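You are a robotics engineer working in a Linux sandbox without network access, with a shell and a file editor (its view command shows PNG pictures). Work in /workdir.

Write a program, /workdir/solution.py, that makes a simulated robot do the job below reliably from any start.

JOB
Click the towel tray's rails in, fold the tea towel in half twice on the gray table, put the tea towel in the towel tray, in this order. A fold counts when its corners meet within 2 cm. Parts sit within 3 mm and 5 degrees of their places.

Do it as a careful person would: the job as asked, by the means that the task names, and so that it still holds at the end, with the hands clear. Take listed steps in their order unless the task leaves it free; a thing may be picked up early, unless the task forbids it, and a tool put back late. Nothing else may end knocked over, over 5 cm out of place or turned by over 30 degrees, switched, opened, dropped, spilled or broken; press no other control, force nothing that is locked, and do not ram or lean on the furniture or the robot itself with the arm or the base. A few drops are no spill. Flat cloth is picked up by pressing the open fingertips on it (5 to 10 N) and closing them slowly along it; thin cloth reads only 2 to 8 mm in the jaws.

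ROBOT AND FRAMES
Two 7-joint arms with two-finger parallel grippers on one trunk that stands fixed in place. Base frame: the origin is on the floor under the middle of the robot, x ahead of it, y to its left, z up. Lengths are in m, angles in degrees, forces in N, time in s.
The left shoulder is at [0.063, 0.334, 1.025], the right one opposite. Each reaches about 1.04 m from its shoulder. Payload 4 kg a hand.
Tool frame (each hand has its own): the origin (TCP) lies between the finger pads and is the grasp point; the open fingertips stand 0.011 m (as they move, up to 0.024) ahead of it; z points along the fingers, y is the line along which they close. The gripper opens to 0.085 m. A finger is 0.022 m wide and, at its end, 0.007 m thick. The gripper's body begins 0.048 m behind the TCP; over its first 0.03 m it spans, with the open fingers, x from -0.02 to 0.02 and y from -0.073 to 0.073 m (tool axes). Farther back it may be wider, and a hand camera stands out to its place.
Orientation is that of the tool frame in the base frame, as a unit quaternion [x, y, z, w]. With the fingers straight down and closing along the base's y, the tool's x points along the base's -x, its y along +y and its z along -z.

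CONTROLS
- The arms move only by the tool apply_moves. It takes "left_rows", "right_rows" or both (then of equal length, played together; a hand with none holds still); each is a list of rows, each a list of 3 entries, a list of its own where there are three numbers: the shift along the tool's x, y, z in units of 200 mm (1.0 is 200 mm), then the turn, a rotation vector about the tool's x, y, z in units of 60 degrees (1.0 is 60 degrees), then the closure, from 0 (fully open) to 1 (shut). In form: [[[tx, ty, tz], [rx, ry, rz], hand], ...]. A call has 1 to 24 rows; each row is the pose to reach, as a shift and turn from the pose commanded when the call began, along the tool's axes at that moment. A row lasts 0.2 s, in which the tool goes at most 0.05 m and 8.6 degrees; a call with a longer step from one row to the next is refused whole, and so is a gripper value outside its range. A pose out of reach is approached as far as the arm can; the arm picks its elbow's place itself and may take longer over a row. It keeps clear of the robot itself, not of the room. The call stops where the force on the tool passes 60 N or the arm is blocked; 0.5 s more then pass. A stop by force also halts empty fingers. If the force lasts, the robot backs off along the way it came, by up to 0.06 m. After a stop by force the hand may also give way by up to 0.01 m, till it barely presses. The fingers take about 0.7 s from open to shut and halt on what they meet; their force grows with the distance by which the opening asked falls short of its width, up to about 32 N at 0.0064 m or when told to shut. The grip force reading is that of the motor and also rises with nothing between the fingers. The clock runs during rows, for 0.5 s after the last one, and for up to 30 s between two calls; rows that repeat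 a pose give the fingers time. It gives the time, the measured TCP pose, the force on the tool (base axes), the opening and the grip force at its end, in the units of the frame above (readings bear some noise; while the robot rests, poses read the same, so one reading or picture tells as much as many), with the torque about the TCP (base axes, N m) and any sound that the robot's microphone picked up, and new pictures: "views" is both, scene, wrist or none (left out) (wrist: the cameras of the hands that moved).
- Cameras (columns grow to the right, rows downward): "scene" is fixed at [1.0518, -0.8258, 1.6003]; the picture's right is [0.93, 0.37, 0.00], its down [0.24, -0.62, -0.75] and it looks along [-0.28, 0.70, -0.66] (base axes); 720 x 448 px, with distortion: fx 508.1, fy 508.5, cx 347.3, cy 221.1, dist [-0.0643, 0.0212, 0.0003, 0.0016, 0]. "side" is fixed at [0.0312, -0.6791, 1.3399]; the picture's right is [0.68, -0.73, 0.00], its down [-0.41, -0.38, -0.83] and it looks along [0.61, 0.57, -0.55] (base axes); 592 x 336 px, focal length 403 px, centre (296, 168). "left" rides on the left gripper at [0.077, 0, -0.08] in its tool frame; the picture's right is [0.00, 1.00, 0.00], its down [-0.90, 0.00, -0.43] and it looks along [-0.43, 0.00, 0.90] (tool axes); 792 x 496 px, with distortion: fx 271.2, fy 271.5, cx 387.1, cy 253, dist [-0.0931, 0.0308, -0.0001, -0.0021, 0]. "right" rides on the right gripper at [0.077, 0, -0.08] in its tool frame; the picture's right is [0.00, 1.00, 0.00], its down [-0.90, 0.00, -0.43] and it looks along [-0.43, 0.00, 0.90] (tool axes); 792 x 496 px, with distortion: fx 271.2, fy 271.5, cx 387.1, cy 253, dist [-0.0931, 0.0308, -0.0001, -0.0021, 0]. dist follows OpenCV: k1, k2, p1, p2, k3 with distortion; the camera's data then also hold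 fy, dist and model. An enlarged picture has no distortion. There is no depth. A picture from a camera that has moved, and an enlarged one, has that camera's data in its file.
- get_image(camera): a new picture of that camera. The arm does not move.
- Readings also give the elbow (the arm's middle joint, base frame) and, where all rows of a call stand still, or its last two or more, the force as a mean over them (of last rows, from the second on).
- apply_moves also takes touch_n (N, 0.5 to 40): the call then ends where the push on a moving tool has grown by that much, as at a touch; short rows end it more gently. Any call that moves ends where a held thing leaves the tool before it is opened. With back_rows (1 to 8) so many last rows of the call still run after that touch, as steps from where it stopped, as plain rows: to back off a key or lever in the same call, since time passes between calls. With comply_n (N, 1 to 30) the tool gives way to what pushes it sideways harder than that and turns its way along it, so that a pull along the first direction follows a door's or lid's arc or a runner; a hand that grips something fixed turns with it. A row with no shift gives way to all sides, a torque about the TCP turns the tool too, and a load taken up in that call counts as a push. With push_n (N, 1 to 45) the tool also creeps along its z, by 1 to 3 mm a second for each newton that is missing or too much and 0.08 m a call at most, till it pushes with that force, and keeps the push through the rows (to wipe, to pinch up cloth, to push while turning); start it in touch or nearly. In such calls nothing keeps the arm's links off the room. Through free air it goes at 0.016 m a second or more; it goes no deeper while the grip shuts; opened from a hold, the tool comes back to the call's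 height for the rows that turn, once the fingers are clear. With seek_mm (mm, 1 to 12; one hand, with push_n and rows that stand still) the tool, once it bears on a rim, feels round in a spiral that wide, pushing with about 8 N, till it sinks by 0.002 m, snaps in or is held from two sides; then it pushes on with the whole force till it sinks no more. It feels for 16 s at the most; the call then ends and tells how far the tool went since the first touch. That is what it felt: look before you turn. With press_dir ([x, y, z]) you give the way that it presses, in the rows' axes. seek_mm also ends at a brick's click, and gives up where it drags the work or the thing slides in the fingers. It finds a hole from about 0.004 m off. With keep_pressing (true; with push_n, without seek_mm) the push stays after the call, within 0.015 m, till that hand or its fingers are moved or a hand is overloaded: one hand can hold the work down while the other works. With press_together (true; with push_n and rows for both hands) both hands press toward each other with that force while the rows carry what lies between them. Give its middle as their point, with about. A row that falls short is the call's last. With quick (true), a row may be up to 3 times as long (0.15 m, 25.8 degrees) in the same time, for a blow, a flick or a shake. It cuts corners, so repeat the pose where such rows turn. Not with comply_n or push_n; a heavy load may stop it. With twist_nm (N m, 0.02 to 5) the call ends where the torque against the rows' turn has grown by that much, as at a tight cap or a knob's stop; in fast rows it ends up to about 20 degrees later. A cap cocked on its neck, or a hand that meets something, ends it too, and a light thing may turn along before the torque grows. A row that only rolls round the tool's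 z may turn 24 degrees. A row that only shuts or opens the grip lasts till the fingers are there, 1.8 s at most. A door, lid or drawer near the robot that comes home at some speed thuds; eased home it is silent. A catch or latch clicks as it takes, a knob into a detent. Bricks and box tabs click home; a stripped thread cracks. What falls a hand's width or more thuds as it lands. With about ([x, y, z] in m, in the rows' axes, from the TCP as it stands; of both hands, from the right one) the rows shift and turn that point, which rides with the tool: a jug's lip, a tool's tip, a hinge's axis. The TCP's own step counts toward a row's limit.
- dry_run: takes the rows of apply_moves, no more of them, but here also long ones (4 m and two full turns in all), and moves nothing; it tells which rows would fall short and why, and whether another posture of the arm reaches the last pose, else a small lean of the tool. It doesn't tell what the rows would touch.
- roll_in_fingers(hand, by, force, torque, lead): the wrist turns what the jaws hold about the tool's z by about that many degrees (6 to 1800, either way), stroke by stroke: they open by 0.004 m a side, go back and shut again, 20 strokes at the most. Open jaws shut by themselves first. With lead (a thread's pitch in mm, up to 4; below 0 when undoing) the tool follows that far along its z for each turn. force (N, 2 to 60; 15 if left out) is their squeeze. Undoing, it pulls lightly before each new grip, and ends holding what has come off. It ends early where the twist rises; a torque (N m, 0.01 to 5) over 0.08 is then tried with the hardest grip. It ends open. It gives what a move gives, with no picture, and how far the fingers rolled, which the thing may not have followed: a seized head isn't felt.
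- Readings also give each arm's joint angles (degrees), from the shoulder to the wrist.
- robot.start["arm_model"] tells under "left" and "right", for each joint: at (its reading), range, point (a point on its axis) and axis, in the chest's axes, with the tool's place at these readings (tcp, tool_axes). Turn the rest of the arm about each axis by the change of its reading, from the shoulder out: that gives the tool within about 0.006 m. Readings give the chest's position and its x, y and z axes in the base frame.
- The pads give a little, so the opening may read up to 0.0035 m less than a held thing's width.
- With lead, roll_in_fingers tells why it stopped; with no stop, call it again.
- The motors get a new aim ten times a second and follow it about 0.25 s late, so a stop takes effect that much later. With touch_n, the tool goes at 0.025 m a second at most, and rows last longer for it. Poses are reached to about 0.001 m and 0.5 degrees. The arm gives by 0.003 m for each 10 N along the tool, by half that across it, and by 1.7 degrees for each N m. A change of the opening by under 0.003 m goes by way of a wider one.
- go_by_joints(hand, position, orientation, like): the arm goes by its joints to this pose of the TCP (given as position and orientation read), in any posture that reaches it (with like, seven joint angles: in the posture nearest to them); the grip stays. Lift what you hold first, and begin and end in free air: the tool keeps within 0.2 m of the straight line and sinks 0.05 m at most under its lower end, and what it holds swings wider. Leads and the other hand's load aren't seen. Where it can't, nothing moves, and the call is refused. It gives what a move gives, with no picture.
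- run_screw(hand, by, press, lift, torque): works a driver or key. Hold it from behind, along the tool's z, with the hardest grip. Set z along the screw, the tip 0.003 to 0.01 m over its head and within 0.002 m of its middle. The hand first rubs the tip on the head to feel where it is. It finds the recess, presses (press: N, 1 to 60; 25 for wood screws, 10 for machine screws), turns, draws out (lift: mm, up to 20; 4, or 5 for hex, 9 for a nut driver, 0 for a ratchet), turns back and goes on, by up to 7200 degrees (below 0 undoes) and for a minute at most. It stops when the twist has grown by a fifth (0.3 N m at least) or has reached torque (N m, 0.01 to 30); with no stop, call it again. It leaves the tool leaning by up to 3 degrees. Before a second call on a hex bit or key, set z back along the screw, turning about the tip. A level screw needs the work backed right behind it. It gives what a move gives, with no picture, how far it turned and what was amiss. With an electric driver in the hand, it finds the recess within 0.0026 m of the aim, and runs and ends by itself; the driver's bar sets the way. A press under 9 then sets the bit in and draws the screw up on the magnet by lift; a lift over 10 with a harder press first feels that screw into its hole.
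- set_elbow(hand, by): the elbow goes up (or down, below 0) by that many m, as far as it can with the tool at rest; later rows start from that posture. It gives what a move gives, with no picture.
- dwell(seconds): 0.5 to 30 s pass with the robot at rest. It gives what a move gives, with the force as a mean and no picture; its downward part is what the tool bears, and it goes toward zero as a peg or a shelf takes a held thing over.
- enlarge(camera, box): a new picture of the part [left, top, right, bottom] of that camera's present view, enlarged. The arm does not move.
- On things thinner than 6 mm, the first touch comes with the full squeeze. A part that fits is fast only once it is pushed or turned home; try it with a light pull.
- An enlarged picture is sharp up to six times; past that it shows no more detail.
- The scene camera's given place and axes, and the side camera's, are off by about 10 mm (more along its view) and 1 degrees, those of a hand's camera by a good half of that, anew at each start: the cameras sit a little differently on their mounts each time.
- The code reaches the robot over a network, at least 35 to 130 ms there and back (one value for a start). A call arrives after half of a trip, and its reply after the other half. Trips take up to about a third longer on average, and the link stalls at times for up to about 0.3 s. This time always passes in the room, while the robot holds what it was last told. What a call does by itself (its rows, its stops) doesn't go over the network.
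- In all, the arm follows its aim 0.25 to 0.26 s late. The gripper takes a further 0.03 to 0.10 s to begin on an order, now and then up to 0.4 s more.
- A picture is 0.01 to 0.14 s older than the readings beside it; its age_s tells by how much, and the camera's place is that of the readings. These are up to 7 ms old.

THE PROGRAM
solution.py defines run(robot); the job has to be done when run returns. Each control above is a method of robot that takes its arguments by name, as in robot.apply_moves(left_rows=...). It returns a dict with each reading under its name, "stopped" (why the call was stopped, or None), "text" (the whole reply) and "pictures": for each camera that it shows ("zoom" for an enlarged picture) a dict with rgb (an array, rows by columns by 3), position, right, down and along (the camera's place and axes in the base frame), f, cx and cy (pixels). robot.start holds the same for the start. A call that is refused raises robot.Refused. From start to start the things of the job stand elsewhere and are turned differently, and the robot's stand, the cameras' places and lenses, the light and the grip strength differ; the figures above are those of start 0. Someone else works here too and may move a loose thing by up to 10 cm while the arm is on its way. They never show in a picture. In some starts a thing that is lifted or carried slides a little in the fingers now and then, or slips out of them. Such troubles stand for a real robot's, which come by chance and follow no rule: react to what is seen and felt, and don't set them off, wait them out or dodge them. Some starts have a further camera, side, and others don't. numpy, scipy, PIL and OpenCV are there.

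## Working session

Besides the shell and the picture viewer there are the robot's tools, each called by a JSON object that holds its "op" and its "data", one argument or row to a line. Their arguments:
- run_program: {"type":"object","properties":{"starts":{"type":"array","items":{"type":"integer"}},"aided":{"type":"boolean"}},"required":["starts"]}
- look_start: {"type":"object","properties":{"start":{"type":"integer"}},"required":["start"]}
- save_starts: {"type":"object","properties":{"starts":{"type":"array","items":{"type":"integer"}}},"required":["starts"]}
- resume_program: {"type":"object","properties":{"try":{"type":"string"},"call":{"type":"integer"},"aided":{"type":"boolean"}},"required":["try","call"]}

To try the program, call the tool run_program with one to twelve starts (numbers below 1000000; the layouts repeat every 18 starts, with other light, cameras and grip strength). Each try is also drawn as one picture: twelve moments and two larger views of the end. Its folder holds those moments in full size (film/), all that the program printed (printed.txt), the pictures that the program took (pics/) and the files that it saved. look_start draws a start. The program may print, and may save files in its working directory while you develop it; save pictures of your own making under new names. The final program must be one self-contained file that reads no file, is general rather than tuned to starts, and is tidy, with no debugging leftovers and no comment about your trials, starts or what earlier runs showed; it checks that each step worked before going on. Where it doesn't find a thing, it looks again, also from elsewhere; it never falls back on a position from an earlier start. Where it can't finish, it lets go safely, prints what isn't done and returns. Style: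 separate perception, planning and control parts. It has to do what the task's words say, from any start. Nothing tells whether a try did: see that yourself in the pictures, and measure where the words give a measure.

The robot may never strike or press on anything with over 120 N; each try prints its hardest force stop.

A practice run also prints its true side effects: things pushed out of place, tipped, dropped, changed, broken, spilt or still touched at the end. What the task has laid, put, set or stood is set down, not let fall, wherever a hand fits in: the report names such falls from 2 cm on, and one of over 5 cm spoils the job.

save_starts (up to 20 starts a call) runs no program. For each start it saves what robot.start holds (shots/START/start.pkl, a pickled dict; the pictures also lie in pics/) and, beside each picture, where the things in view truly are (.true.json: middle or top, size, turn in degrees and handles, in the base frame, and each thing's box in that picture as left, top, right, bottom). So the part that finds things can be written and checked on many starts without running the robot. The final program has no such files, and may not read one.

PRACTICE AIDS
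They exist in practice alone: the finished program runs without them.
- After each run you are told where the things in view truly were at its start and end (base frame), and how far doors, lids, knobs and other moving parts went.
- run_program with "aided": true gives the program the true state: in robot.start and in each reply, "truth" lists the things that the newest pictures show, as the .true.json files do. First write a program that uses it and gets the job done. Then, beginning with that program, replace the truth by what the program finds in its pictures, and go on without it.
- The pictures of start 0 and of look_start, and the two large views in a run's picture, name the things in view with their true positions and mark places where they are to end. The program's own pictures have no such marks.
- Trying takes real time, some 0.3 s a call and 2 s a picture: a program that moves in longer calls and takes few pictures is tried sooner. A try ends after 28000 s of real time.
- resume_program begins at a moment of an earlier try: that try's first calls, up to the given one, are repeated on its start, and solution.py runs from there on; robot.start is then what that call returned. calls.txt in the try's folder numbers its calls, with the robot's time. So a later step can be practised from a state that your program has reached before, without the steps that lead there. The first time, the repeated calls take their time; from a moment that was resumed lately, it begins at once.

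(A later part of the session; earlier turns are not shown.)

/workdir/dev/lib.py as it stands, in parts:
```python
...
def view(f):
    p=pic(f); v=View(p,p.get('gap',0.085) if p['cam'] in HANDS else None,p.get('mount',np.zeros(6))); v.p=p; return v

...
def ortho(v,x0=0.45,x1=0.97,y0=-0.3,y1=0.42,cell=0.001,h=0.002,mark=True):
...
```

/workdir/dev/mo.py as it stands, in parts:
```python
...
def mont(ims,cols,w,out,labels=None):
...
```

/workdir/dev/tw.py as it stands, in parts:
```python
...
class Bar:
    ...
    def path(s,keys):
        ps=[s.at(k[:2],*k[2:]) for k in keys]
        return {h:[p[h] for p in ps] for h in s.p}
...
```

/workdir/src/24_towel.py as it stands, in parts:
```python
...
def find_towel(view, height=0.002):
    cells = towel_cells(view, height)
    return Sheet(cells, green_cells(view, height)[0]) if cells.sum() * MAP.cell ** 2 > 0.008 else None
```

```bash
cd /workdir && cat > pick <<'E'
#!/usr/bin/env python
# pick COLS WIDTH run:num ... : packet-sized ortho views
import sys; sys.path.insert(0,'/workdir/dev')
from lib import *
ims=[]
for a in sys.argv[3:]:
    r,n=a.split(':'); v=view(glob.glob(f'/workdir/runs/{r}/p{int(n):03d}_*.pkl')[0]); s=find_towel(v); x,y=s.middle; h=max(np.abs(s.outline-s.middle).max()+0.02,0.15)
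    ims.append(ortho(v,x-h,x+h,y-h,y+h,h/250))
mo.mont(ims,int(sys.argv[1]),int(sys.argv[2]),'/workdir/v/m.png',sys.argv[3:])
E
chmod +x pick; ./pick 6 320 059_start2:827 059_start8:837 059_start15:406 059_start6:485 059_start3:869 059_start11:328 059_start2:861 059_start8:884 059_start15:453 059_start6:518 059_start3:902 059_start11:361
g(){ awk -v a=$2 -v b=$3 '$1>=a && $1<=b' runs/$1/log.txt | grep -o " g0[.0-9]*" | tr -d '\n'; echo; }; g 059_start2 813 824; g 059_start8 823 834; g 059_start15 369 378;  g 059_start15 392 403; g 059_start6 471 482; g 059_start3 855 866; g 059_start11 314 325; echo jaws; g 059_start8 850 878; g 059_start15 420 447
```

```text
 g0.0068 g0.0032 g0.0452 g0.004 g0.0035 g0.0035 g0.0035 g0.0035 g0.0035 g0.0035 g0.0281
 g0.0072 g0.0037 g0.0459 g0.0072 g0.0036 g0.0036 g0.0036 g0.0036 g0.0036 g0.0036 g0.0278
 g0.0077 g0.0041 g0.045 g0.0056 g0.0056 g0.0356 g0.0056 g0.0056 g0.0056
 g0.0032 g0.0032 g0.0458 g0.0085 g0.0035 g0.0035 g0.0035 g0.0035 g0.0035 g0.0035 g0.0277
 g0.0084 g0.0073 g0.0452 g0.0038 g0.0038 g0.0038 g0.0038 g0.0038 g0.0038 g0.0038 g0.0274
 g0.0059 g0.003 g0.0457 g0.0033 g0.0033 g0.0033 g0.0033 g0.0033 g0.0033 g0.0033 g0.028
 g0.0084 g0.0076 g0.0445 g0.0077 g0.0035 g0.0035 g0.0035 g0.0035 g0.0035 g0.0035 g0.0284
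jaws
 g0.0501 g0.0501 g0.0501 g0.0804 g0.0804 g0.0813 g0.0813 g0.0804 g0.0111 g0.05 g0.0804 g0.0804 g0.0813 g0.0813 g0.0806 g0.0069 g0.0501 g0.0806 g0.0806 g0.0812 g0.0812 g0.0803 g0.004 g0.0803 g0.0038 g0.0038 g0.0851 g0.0851
 g0.0505 g0.0505 g0.0805 g0.0805 g0.0807 g0.0812 g0.0806 g0.0092 g0.05 g0.0806 g0.0806 g0.0808 g0.0808 g0.0804 g0.0084 g0.0507 g0.0804 g0.0804 g0.0814 g0.0809 g0.0804 g0.0079 g0.0804 g0.0033 g0.0033 g0.0853 g0.0853
```

View /workdir/v/m.png

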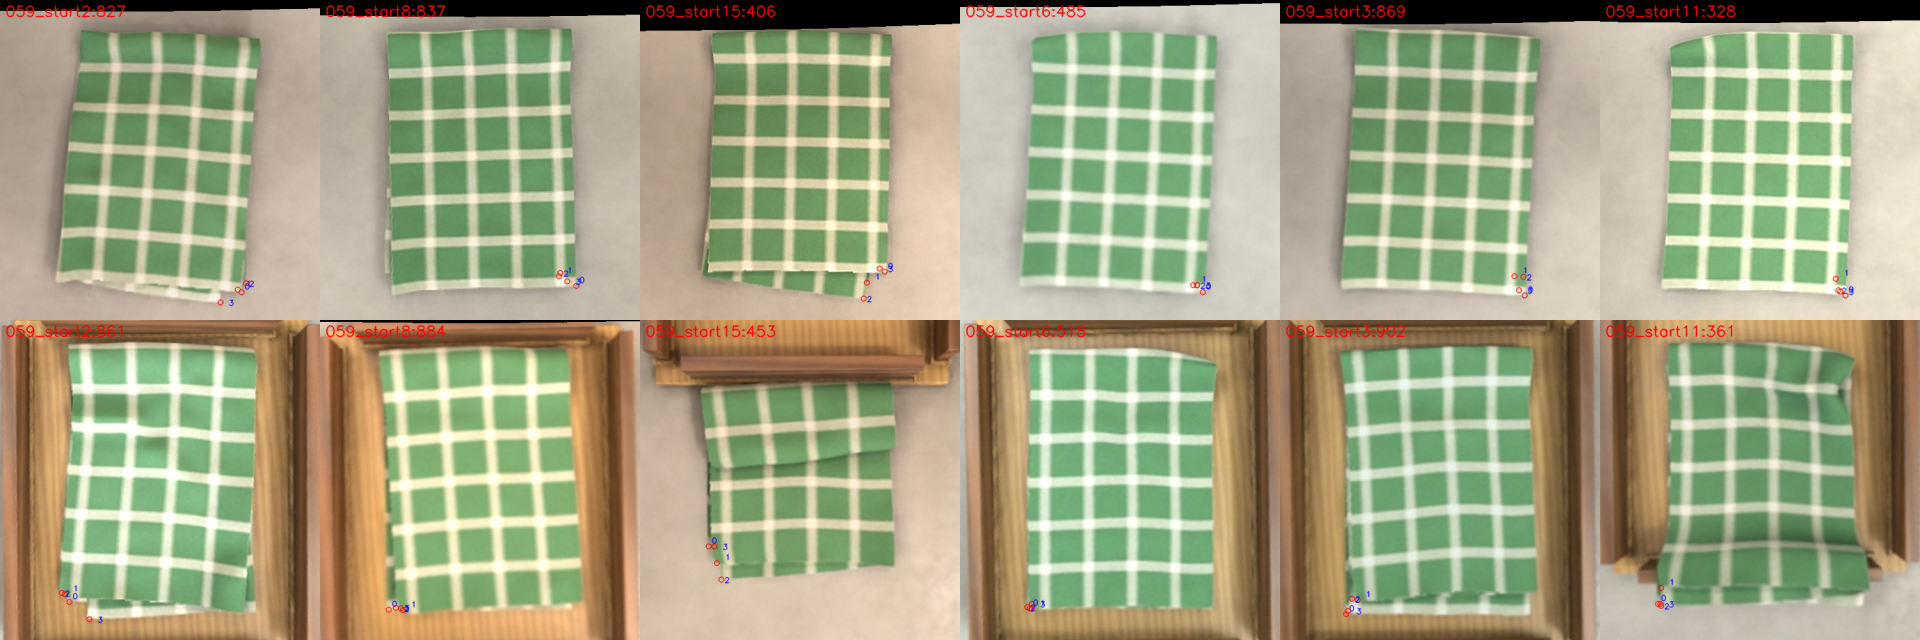

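```bash
cd /workdir && wc -l src/*.py && cat src/42_plan_towel.py src/74_towel.py
```

```text
   16 src/00_head.py
   73 src/10_geom.py
  130 src/20_view.py
  291 src/22_parts.py
  103 src/24_towel.py
  276 src/40_plan.py
  203 src/42_plan_towel.py
  138 src/60_ctl.py
  181 src/70_bench.py
  280 src/72_rails.py
  238 src/74_towel.py
   12 src/90_run.py
 1941 total
def tip_length(opening):
    """How far the fingertips stand ahead of the TCP."""
    return TIP - 0.013 * (opening / FULL_OPENING) ** 2.3


def touching(xy, height, axes, opening=0.0):
    """The pose that has the lowest edge of the fingertips at this height over a place."""
    edge = -np.clip(8 * axes[2, 0], -1, 1) * FINGER_HALF_WIDTH
    return Pose(above(xy, height) - axes @ [edge, 0, tip_length(opening)], axes)


def on_lower_pad(shut, opening):
    """The pose of an opened hand whose lower fingertip is where it would be in this pose with the fingers shut."""
    return Pose(shut.point([0, opening / 2, TIP - tip_length(opening)]), shut.axes)


def overhead_pose(hand, xy, height):
    """A pose whose camera sees the table all round a place, with the fingers out of the way."""
    for shortfall in np.arange(0, 0.4, 0.01):
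        pose = camera_over(xy - [shortfall, 0], height, hand_axes(0, 4 + np.degrees(shortfall / height)))
        if within_reach(hand, pose, 0.015):
            break
    return pose


def rectangle(middle, size):
    """Corners of a rectangle with its first side along y, in the order of a sheet's."""
    return middle + np.array([[-1, 1], [-1, -1], [1, -1], [1, 1]]) * size[::-1] / 2


SIZES = (TOWEL, TOWEL * [1, 0.5], TOWEL[::-1] / 2)


def towel_place(folds, table, tray):
    """Where the towel is to lie after so many folds: by the front edge, between the arms and clear of the tray."""
    ahead, left = ((0.035 + TOWEL[1] / 2, 0.03), (0.128, 0.08), (0.16, 0.08))[folds]
    return np.array([table.front + ahead, max(left, tray.xy[1] + TRAY_HALF[1] + 0.055 + TOWEL[0] / 2)])


EDGES = ((0, 1), (3, 2), (1, 2), (0, 3))
DIAGONALS = ((0, 2), (1, 3))


def slack(sheet, goal):
    """By how much each edge and diagonal of the sheet is shorter than that of the goal."""
    return {pair: norm(goal[pair[0]] - goal[pair[1]]) - sheet.span(*pair) for pair in EDGES + DIAGONALS}


def lies_flat(sheet, size, tolerance):
    """Whether the sheet is a smooth rectangle of this size."""
    short = slack(sheet, rectangle(sheet.middle, size))
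    return (max(abs(short[pair]) for pair in EDGES) < tolerance and sheet.raggedness() < tolerance + 0.003
            and abs(short[DIAGONALS[0]] - short[DIAGONALS[1]]) < 2.5 * tolerance)


class Spreading:
    """Chooses the pairs of strokes, each (start, end), that smooth the towel out onto a goal."""

    def __init__(self, goal):
        self.goal = goal
        self.pulled, self.stretched, self.swept = [], set(), []

    def done(self, sheet):
        tolerance = np.interp(len(self.pulled), [12, 24], [0.008, 0.014])
        return lies_flat(sheet, TOWEL, tolerance) and norm(sheet.corners - self.goal).max() < 0.03

    def next_strokes(self, sheet):
        """The strokes for the two hands, and how far they go in a row. Pairs just pulled wait for the others."""
        short, off = slack(sheet, self.goal), norm(sheet.corners - self.goal)
        need = {pair: short[pair] * (1 if pair in EDGES else 0.4) + 0.15 * off[list(pair)].sum() + 0.003 for pair in short}
        shortest = max(EDGES, key=short.get)
        if shortest in self.stretched and short[shortest] > 0.014:
            return self._sweep(sheet, shortest), 0.035
        for age, pair in enumerate(reversed(self.pulled[-3:])):
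            need[pair] = need.get(pair, 0) * 0.25 * (age + 1)
        return self._pull(sheet, max(short, key=need.get)), 0.012

    def _pull(self, sheet, pair):
        """Draw two corners apart, a little beyond their goals."""
        goal, strokes = self.goal, []
        nearly_open = sheet.area > 0.85 * TOWEL.prod()
        self.pulled.append(pair)
        if nearly_open:
            self.stretched.add(pair)
        for corner, other in (pair, pair[::-1]):
            start = sheet.inside(sheet.corners[corner], 0.016 if sheet.area > 0.4 * TOWEL.prod() else 0.012)
            inward = unit(unit(goal[corner - 1] - goal[corner]) + unit(goal[corner - 3] - goal[corner]))
            end = goal[corner] + inward * norm(start - sheet.corners[corner]) + 0.004 * unit(goal[corner] - goal[other])
            strokes.append((start, end))
        return strokes

    def _sweep(self, sheet, shortest):
        """An edge that stays short has an end tucked under. Drawing the cloth briskly away from that end unrolls it."""
        sides = [pair for pair in EDGES if len({*pair, *shortest}) == 3]
        pair = min(sides, key=lambda pair: (self.swept.count(pair), -norm((sheet.corners - self.goal)[list(pair)]).max()))
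        self.swept.append(pair)
        self.pulled += [None] * 3
        self.stretched.clear()
        first, second = sheet.corners[list(pair)]
        inward = sheet.middle - (first + second) / 2
        starts = [corner + 0.05 * unit(other - corner) + 0.1 * unit(inward) for corner, other in ((first, second), (second, first))]
        return [(start, start + 0.8 * inward) for start in starts]


def stroke_attitudes(hand, stroke, table):
    """The attitudes, each as (cost, lean, axes), in which this hand can draw its fingertips along a stroke."""
    outward = angle_of(np.mean(stroke, axis=0) - SHOULDER[hand][:2])
    for turn, lean in itertools.product((0, -25, 25), range(4, 53, 6)):
        axes = hand_axes(outward + turn, lean)
        poses = [touching(xy, height, axes) for xy in stroke for height in (0, 0.08)]
        if all(usable(hand, pose, table, spare=0.008) for pose in poses):
            crowding = max(0, max(elbow_at(hand, pose, 30)[1] for pose in poses) + 0.06 - table.wall)
            yield lean + 0.2 * abs(turn) + 1000 * crowding, lean, axes


def share_strokes(strokes, table):
    """Give each hand one of two strokes, as (start, end, axes), so that the arms keep clear of each other."""
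    plans = []
    for order in (strokes, strokes[::-1]):
        options = [list(stroke_attitudes(hand, stroke, table)) for hand, stroke in zip(HANDS, order)]
        for (left_cost, left_lean, left), (right_cost, right_lean, right) in itertools.product(*options):
            plans.append((left_cost + right_cost + 2 * max(0, abs(left_lean - right_lean) - 12),
                          {"left": (*order[0], left), "right": (*order[1], right)}))
    for _, plan in sorted(plans, key=lambda entry: entry[0]):
        if all(clearance({hand: touching(start + share * (end - start), 0, axes)
                          for hand, (start, end, axes) in plan.items()}) > 0.03 for share in (0, 0.5, 1)):
            return plan
    return None


class Hanger:
    """Hands that hold the towel's top edge and move as one body."""

    def __init__(self, poses, middle, yaw):
        self.poses, self.middle, self.yaw = poses, middle, yaw

    def at(self, x, y, height, yaw, pitch):
        """The poses with the held edge here, and the fingers tipped forward by `pitch` or as far as reach demands."""
        for angle in np.arange(pitch, pitch + 60, 2):
            turn = turning(-angle * np.append(heading(yaw), 0)) @ turning((yaw - self.yaw) * UP)
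            poses = {hand: Pose(above((x, y), height) + turn @ (pose.position - self.middle), turn @ pose.axes)
                     for hand, pose in self.poses.items()}
            if all(within_reach(hand, pose, 0.012) for hand, pose in poses.items()):
                break
        return poses

    def through(self, stations):
        """Paths through stations (x, y, height, yaw, pitch), starting from the first."""
        stations = np.array(stations, float)
        steps = [self.at(*(start + share * (end - start))) for start, end in zip(stations, stations[1:])
                 for share in np.linspace(0, 1, 2 + int(norm((end - start)[:3]) / 0.06))[1:]]
        return {hand: [step[hand] for step in steps] for hand in self.poses}


def hanging_length(side, openings):
    """How far the halves of a side hang below a pleat that was gathered from these openings."""
    return side / 2 - sum(opening / 2 - 0.01 for opening in openings)


def way_up(hanger, station):
    """Stations that lift the towel straight off the table and take it to a station."""
    x, y, z = hanger.middle
    return [(x, y, z - TABLE_Z, hanger.yaw, 0), (x, y, station[2] + 0.015, hanger.yaw, 0), station]


def way_down(drop, place):
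    """Stations that lay two hanging layers on the table, away from the robot, with their lower edges trailing."""
    x, y = place - [0.128, 0]
    return [(x, y, drop + 0.015, 90, 0), (x + 0.075, y, drop - 0.022, 90, 0), (x + drop + 0.05, y, 0.008, 90, 0)]


def way_over_edge(drop, place, table):
    """The same for four layers. They splay as they hang; drawn up over the table's edge, they lie close again."""
    x, y = table.front, place[1]
    return [(x - 0.045, y, drop + 0.03, 90, 0), (x - 0.045, y, 0.05, 90, 0), (x + 0.025, y, 0.02, 90, 0),
            (place[0] - TOWEL[0] / 4 + drop, y, 0.016, 90, 0)]


def jaws_at_edge(y, table):
    """The right hand as a shelf at the table's front edge, and the stations that lead there.

    It comes in aslant, since straight on its wrist would meet the trunk.
    """
    x = table.front - 0.014
    hanger = Hanger({"right": Pose(above((x, y + 0.011), 0), hand_axes(90, 45)).backed(TIP)}, above((x, y), 0), 90)
    return hanger, [(x + 0.03, y, 0.12, 90, 15), (x - 0.02, y, 0.06, 90, 55), (x - 0.01, y, 0.01, 90, 97),
                    (x, y, -0.003, 90, 97)]


def way_off_edge(start, goal_y):
    """Stations that draw the folded towel off the table's edge and carry it along in front of the table."""
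    x, y = start[:2]
    return [start, (x - 0.015, y, 0.04, 90, 65), (x - 0.03, y, 0.14, 90, 25), (x - 0.035, y, 0.25, 90, 0),
            (x - 0.035, goal_y, 0.25, 90, 0)]


def way_into_tray(tray, table):
    """Stations that draw the folded towel up over the table's edge and the near rail into the tray."""
    edge = table.front - tray.xy[0]
    return [(*tray.at(along), height, 90 + tray.yaw, 0) for along, height in (
        (edge - 0.05, 0.25), (edge - 0.05, 0.07), (-0.13, 0.06), (-0.07, 0.025), (0.075, 0.024))]


class TowelHandling:
    """Looks at the towel, pinches it up, slides it and lays it down."""

    LAYER_GAP = 0.0012

    def __init__(self, bench):
        self.bench, self.arms = bench, bench.arms

    def look(self, xy, height, hand="left", level=0.002):
        """The towel as seen from above. The camera follows it if it is not at this place."""
        bench = self.bench
        for shift in (0.2, -0.4, 0.0):
            bench.travel({hand: overhead_pose(hand, xy, height), other_hand(hand): parking_pose(other_hand(hand))},
                         opening=FULL_OPENING, rest=3)
            sheet = find_towel(self.arms.look(hand), level)
            if sheet is not None and (norm(sheet.middle - xy) < 0.3 * height or not shift):
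                log('sheet',FOLDS(),sheet.corners.round(3).tolist(),np.array([sheet.span(*p) for p in EDGES+DIAGONALS]).round(3),'rag %.3f'%sheet.raggedness())
                return sheet
            xy = xy + [0, shift] if sheet is None else sheet.middle
        raise Trouble("the towel was not found")

    def check_hold(self, hands, layers=1):
        if min(self.arms.gap(hand) for hand in hands) < 0.5 * layers * self.LAYER_GAP:
            raise Trouble("the fingers have no hold of the towel")

    def propped(self, hand):
        """Whether a fold stands crosswise in the jaws. They then hold the outer layer only."""
        return self.arms.gap(hand) > 4.1 * self.LAYER_GAP

    def pinch(self, sheet, places, opening):
        """Gather a pleat at each hand's place, given as (xy, axes)."""
        self.bench.come_down(places, opening, 0.006)
        if not all(sheet.matches(self.arms.look(hand)) for hand in places):
            raise Trouble("the towel has moved")
        self._gather(places, opening)

    def _gather(self, hands, opening):
        widths = [*[opening] * 4, *np.linspace(opening, 0, 2 + int(opening / 0.006)), 0]
        self.arms.press_along({hand: [(self.arms.aim[hand].backed(tip_length(width) - tip_length(opening)), width)
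                                      for width in widths] for hand in hands}, 6)

    def pinch_double(self, sheet, xy, axes):
        """Gather a tall pleat of two layers with the left hand. Gives the openings that this took."""
        arms, openings = self.arms, [0.08]
        self.pinch(sheet, {"left": (xy, axes)}, openings[0])
        for opening in (0.045, 0.035):
            arms.move({"left": [touching(xy, 0.008, axes)]}, rest=1)
            if len(openings) > 1 and not self.propped("left"):
                break
            arms.play({"left": [*((touching(xy, 0.008, axes, width), width) for width in np.linspace(0.01, opening, 4)),
                                (touching(xy, 0.004, axes, opening), opening)]})
            self._gather(["left"], opening)
            openings.append(opening)
        arms.move({"left": [touching(xy, 0.025, axes)]}, step=0.008, rest=1)
        self.check_hold(["left"], 4)
        if self.propped("left"):
            raise Trouble("the fingers hold the upper layer only")
        return openings

    def lift(self, hanger, stations):
        self.arms.move(hanger.through(stations), step=0.022, rest=3)
        self.check_hold(hanger.poses)

    def lay(self, hanger, stations):
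        arms = self.arms
        arms.move(hanger.through(stations), step=0.015)
        arms.grip(hanger.poses, 0.028, rows=4)
        arms.withdraw({hand: arms.aim[hand].moved([0.015, 0, 0.06]) for hand in hanger.poses})

    def slide(self, hand, xy, shift, turn=0.0, level=0.0):
        """Press both fingertips on the folded towel, turn it about that place and shift it."""
        arms = self.arms
        self.bench.come_down({hand: (xy, hand_axes(-turn / 2))}, 0.08, level + 0.009)
        arms.press(hand, 6, rows=4)
        for step, angle in [((0, 0), turn / 2)] * (2 if turn else 0) + [(shift, 0)]:
            start = arms.aim[hand]
            end = Pose(start.position + np.append(step, 0), turning(angle * UP) @ start.axes)
            shares = np.linspace(0, 1, 2 + int(max(norm(step) / 0.006, abs(angle) / 7)))
            arms.press_along({hand: [(start.toward(end, share), 0.08) for share in shares]}, 6)
        arms.rise([hand])

    def take_at_edge(self, sheet):
        """Slide the towel's fold off the table into the right hand's waiting jaws. Gives the hanger and its station."""
        arms, bench, opening = self.arms, self.bench, 0.05
        fold = sheet.corners[:2].mean(axis=0)
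        hanger, stations = jaws_at_edge(fold[1], bench.table)
        way = hanger.through(stations)["right"]
        bench.park(*HANDS)
        bench.travel(hanger.at(*stations[0]), opening=opening)
        arms.place("right", *(on_lower_pad(pose, opening) for pose in way))
        closing = [(on_lower_pad(way[-1], width), width) for width in np.linspace(opening, 0, 8)]
        for push in (fold[0] - stations[-1][0] + 0.04, 0.008, 0.008):
            if not arms.opening["right"]:
                arms.play({"right": closing[::-1]})
            self.slide("left", fold + [0.14, 0], [-push, 0])
            arms.play({"right": closing})
            if not self.propped("right"):
                break
        bench.park("left")
        self.check_hold(["right"], 4)
        return hanger, stations[-1]

    def let_go(self):
        """Lay what the hands still hold on the table, and take them away."""
        arms, table = self.arms, self.bench.table
        holding = [hand for hand in HANDS if arms.opening[hand] == 0 and arms.gap(hand) > self.LAYER_GAP / 2]
        with suppress(Trouble):
            if holding:
                ahead = max(0, table.front + 0.12 - min(arms.aim[hand].position[0] for hand in holding))
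                upright = {hand: Pose(arms.aim[hand].position + [0, 0, 0.1 if ahead else 0],
                                      hand_axes(angle_of(arms.aim[hand].axes[:, 0]))) for hand in holding}
                arms.try_move({hand: [pose, pose.moved([ahead, 0, 0])] for hand, pose in upright.items()}, step=0.02)
                arms.try_move({hand: [arms.aim[hand].raised(min(0, TABLE_Z + 0.04 - arms.aim[hand].position[2]))]
                               for hand in holding}, step=0.02, touch_n=5)
        self.bench.clear_hands()


class TowelFolding:
    """Spreads the towel, folds it twice and lays it in the tray.

    A fold is made by lifting the towel along the fold's line, so that its halves hang together,
    and laying it down again. The corners are never gripped, so they stay flat.
    """

    ATTEMPTS = 6
    STROKES = 26

    def __init__(self, bench):
        self.bench, self.arms, self.hands = bench, bench.arms, TowelHandling(bench)
        self.folds = 0
        self.fold_heading = 0.0

    def run(self):
        for _ in range(self.ATTEMPTS):
            try:
                if self.folds == 0:
                    self._fold_lengthwise(self._spread())
                if self.folds == 1:
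                    self._fold_across(self._straighten())
                self._put_in_tray(self._bring_to_edge())
                break
            except Trouble as trouble:
                print(f"Towel: {trouble}; looking again.")
                self.hands.let_go()
        else:
            raise Trouble("the towel is not in the tray" if self.folds == 2 else "the towel is not folded twice")
        self._check_tray()

    def _place(self, folds):
        return towel_place(folds, self.bench.table, self.bench.tray)

    def _drag(self, strokes, step):
        plan = share_strokes(strokes, self.bench.table)
        if plan:
            self.bench.drag(plan, step)

    def _spread(self):
        spreading = Spreading(rectangle(self._place(0), TOWEL))
        for _ in range(self.STROKES):
            sheet = self.hands.look(self._place(0) + [0.01, 0], 0.43)
            if spreading.done(sheet):
                return sheet
            self._drag(*spreading.next_strokes(sheet))
            log('pull',spreading.pulled[-1] or ('sweep',spreading.swept[-1]))
        raise Trouble("the towel would not lie flat")

    def _fold_lengthwise(self, sheet):
        arms, hands, opening = self.arms, self.hands, 0.045
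        left, right = sheet.corners[[0, 3]].mean(axis=0), sheet.corners[[1, 2]].mean(axis=0)
        line = unit(left - right)
        hands.pinch(sheet, {"left": (left - 0.014 * line, hand_axes(angle_of(-line))),
                            "right": (right + 0.014 * line, hand_axes(angle_of(line)))}, opening)
        hands.check_hold(HANDS, 2)
        ease = 0.0015 * np.append(line, 0)
        hanger = Hanger({"left": arms.pose("left").moved(-ease), "right": arms.pose("right").moved(ease)},
                        above((left + right) / 2, 0.002), angle_of(line))
        laying = way_down(hanging_length(TOWEL[1], [opening]), self._place(1))
        hands.lift(hanger, way_up(hanger, laying[0]))
        self.folds = 1
        hands.lay(hanger, laying)

    def _straighten(self):
        """The towel folded once, drawn straight and into its place by its ends if need be."""
        place = self._place(1)
        for _ in range(3):
            sheet = self.hands.look(place + [0.02, 0], 0.33)
            if lies_flat(sheet, SIZES[1], 0.018) and norm(sheet.middle - place) < 0.04:
                return sheet
            ends = sheet.corners[[0, 3]].mean(axis=0), sheet.corners[[1, 2]].mean(axis=0)
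            self._drag([(end + 0.03 * unit(sheet.middle - end), place + [0, side * (TOWEL[0] / 2 - 0.026)])
                        for end, side in zip(ends, (1, -1))], 0.012)
        self.folds = 0
        raise Trouble("the corners of the first fold do not meet")

    def _fold_across(self, sheet):
        hands = self.hands
        yaw = angle_of(sheet.corners[0] - sheet.corners[1]) - 90
        middle = sheet.corners[:2].mean(axis=0) + 0.08 * heading(yaw)
        drop = hanging_length(TOWEL[0], hands.pinch_double(sheet, middle, hand_axes(yaw)))
        hanger = Hanger({"left": self.arms.pose("left")}, self.arms.pose("left").point([0, 0, TIP]), yaw)
        laying = way_over_edge(drop, self._place(2), self.bench.table)
        hands.lift(hanger, way_up(hanger, laying[0]))
        self.folds, self.fold_heading = 2, 0.0
        hands.lay(hanger, laying)

    def _bring_to_edge(self):
        """The towel folded twice, turned and shifted till its fold lies along the table's front edge."""
        goal = np.array([self.bench.table.front + 0.005 + SIZES[2][1] / 2, self._place(2)[1]])
        for _ in range(4):
            sheet = self.hands.look(self._place(2), 0.33).facing(self.fold_heading)
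            if not lies_flat(sheet, SIZES[2], 0.022):
                self.folds = 0
                raise Trouble("the corners of the second fold do not meet")
            turn = wrap(180 - sheet.yaw + 90) - 90
            if abs(turn) < 4 and abs(sheet.middle[0] - goal[0]) < 0.012 and abs(sheet.middle[1] - goal[1]) < 0.03:
                return sheet.facing(0)
            self.hands.slide("left", sheet.middle, goal - sheet.middle, turn)
            self.fold_heading = 180.0
        raise Trouble("the towel would not slide to the table's edge")

    def _put_in_tray(self, sheet):
        bench, hands = self.bench, self.hands
        hanger, station = hands.take_at_edge(sheet)
        lifting = way_off_edge(station, bench.tray.xy[1])
        hands.lift(hanger, lifting)
        bench.locate_tray_from_left()
        hands.lay(hanger, lifting[-1:] + way_into_tray(bench.tray, bench.table))

    def _check_tray(self):
        """The outline of the towel is too large or askew unless its corners meet."""
        tray = self.bench.tray
        sheet = self.hands.look(tray.xy + [0.02, 0], 0.33, "right", TRAY_FLOOR + 0.004)
        if tray.distance(sheet.outline).max() > -SLOT_INSET:
            raise Trouble("the towel hangs over a rail")
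        if not lies_flat(sheet, SIZES[2], 0.022):
            raise Trouble("the corners no longer meet")
```

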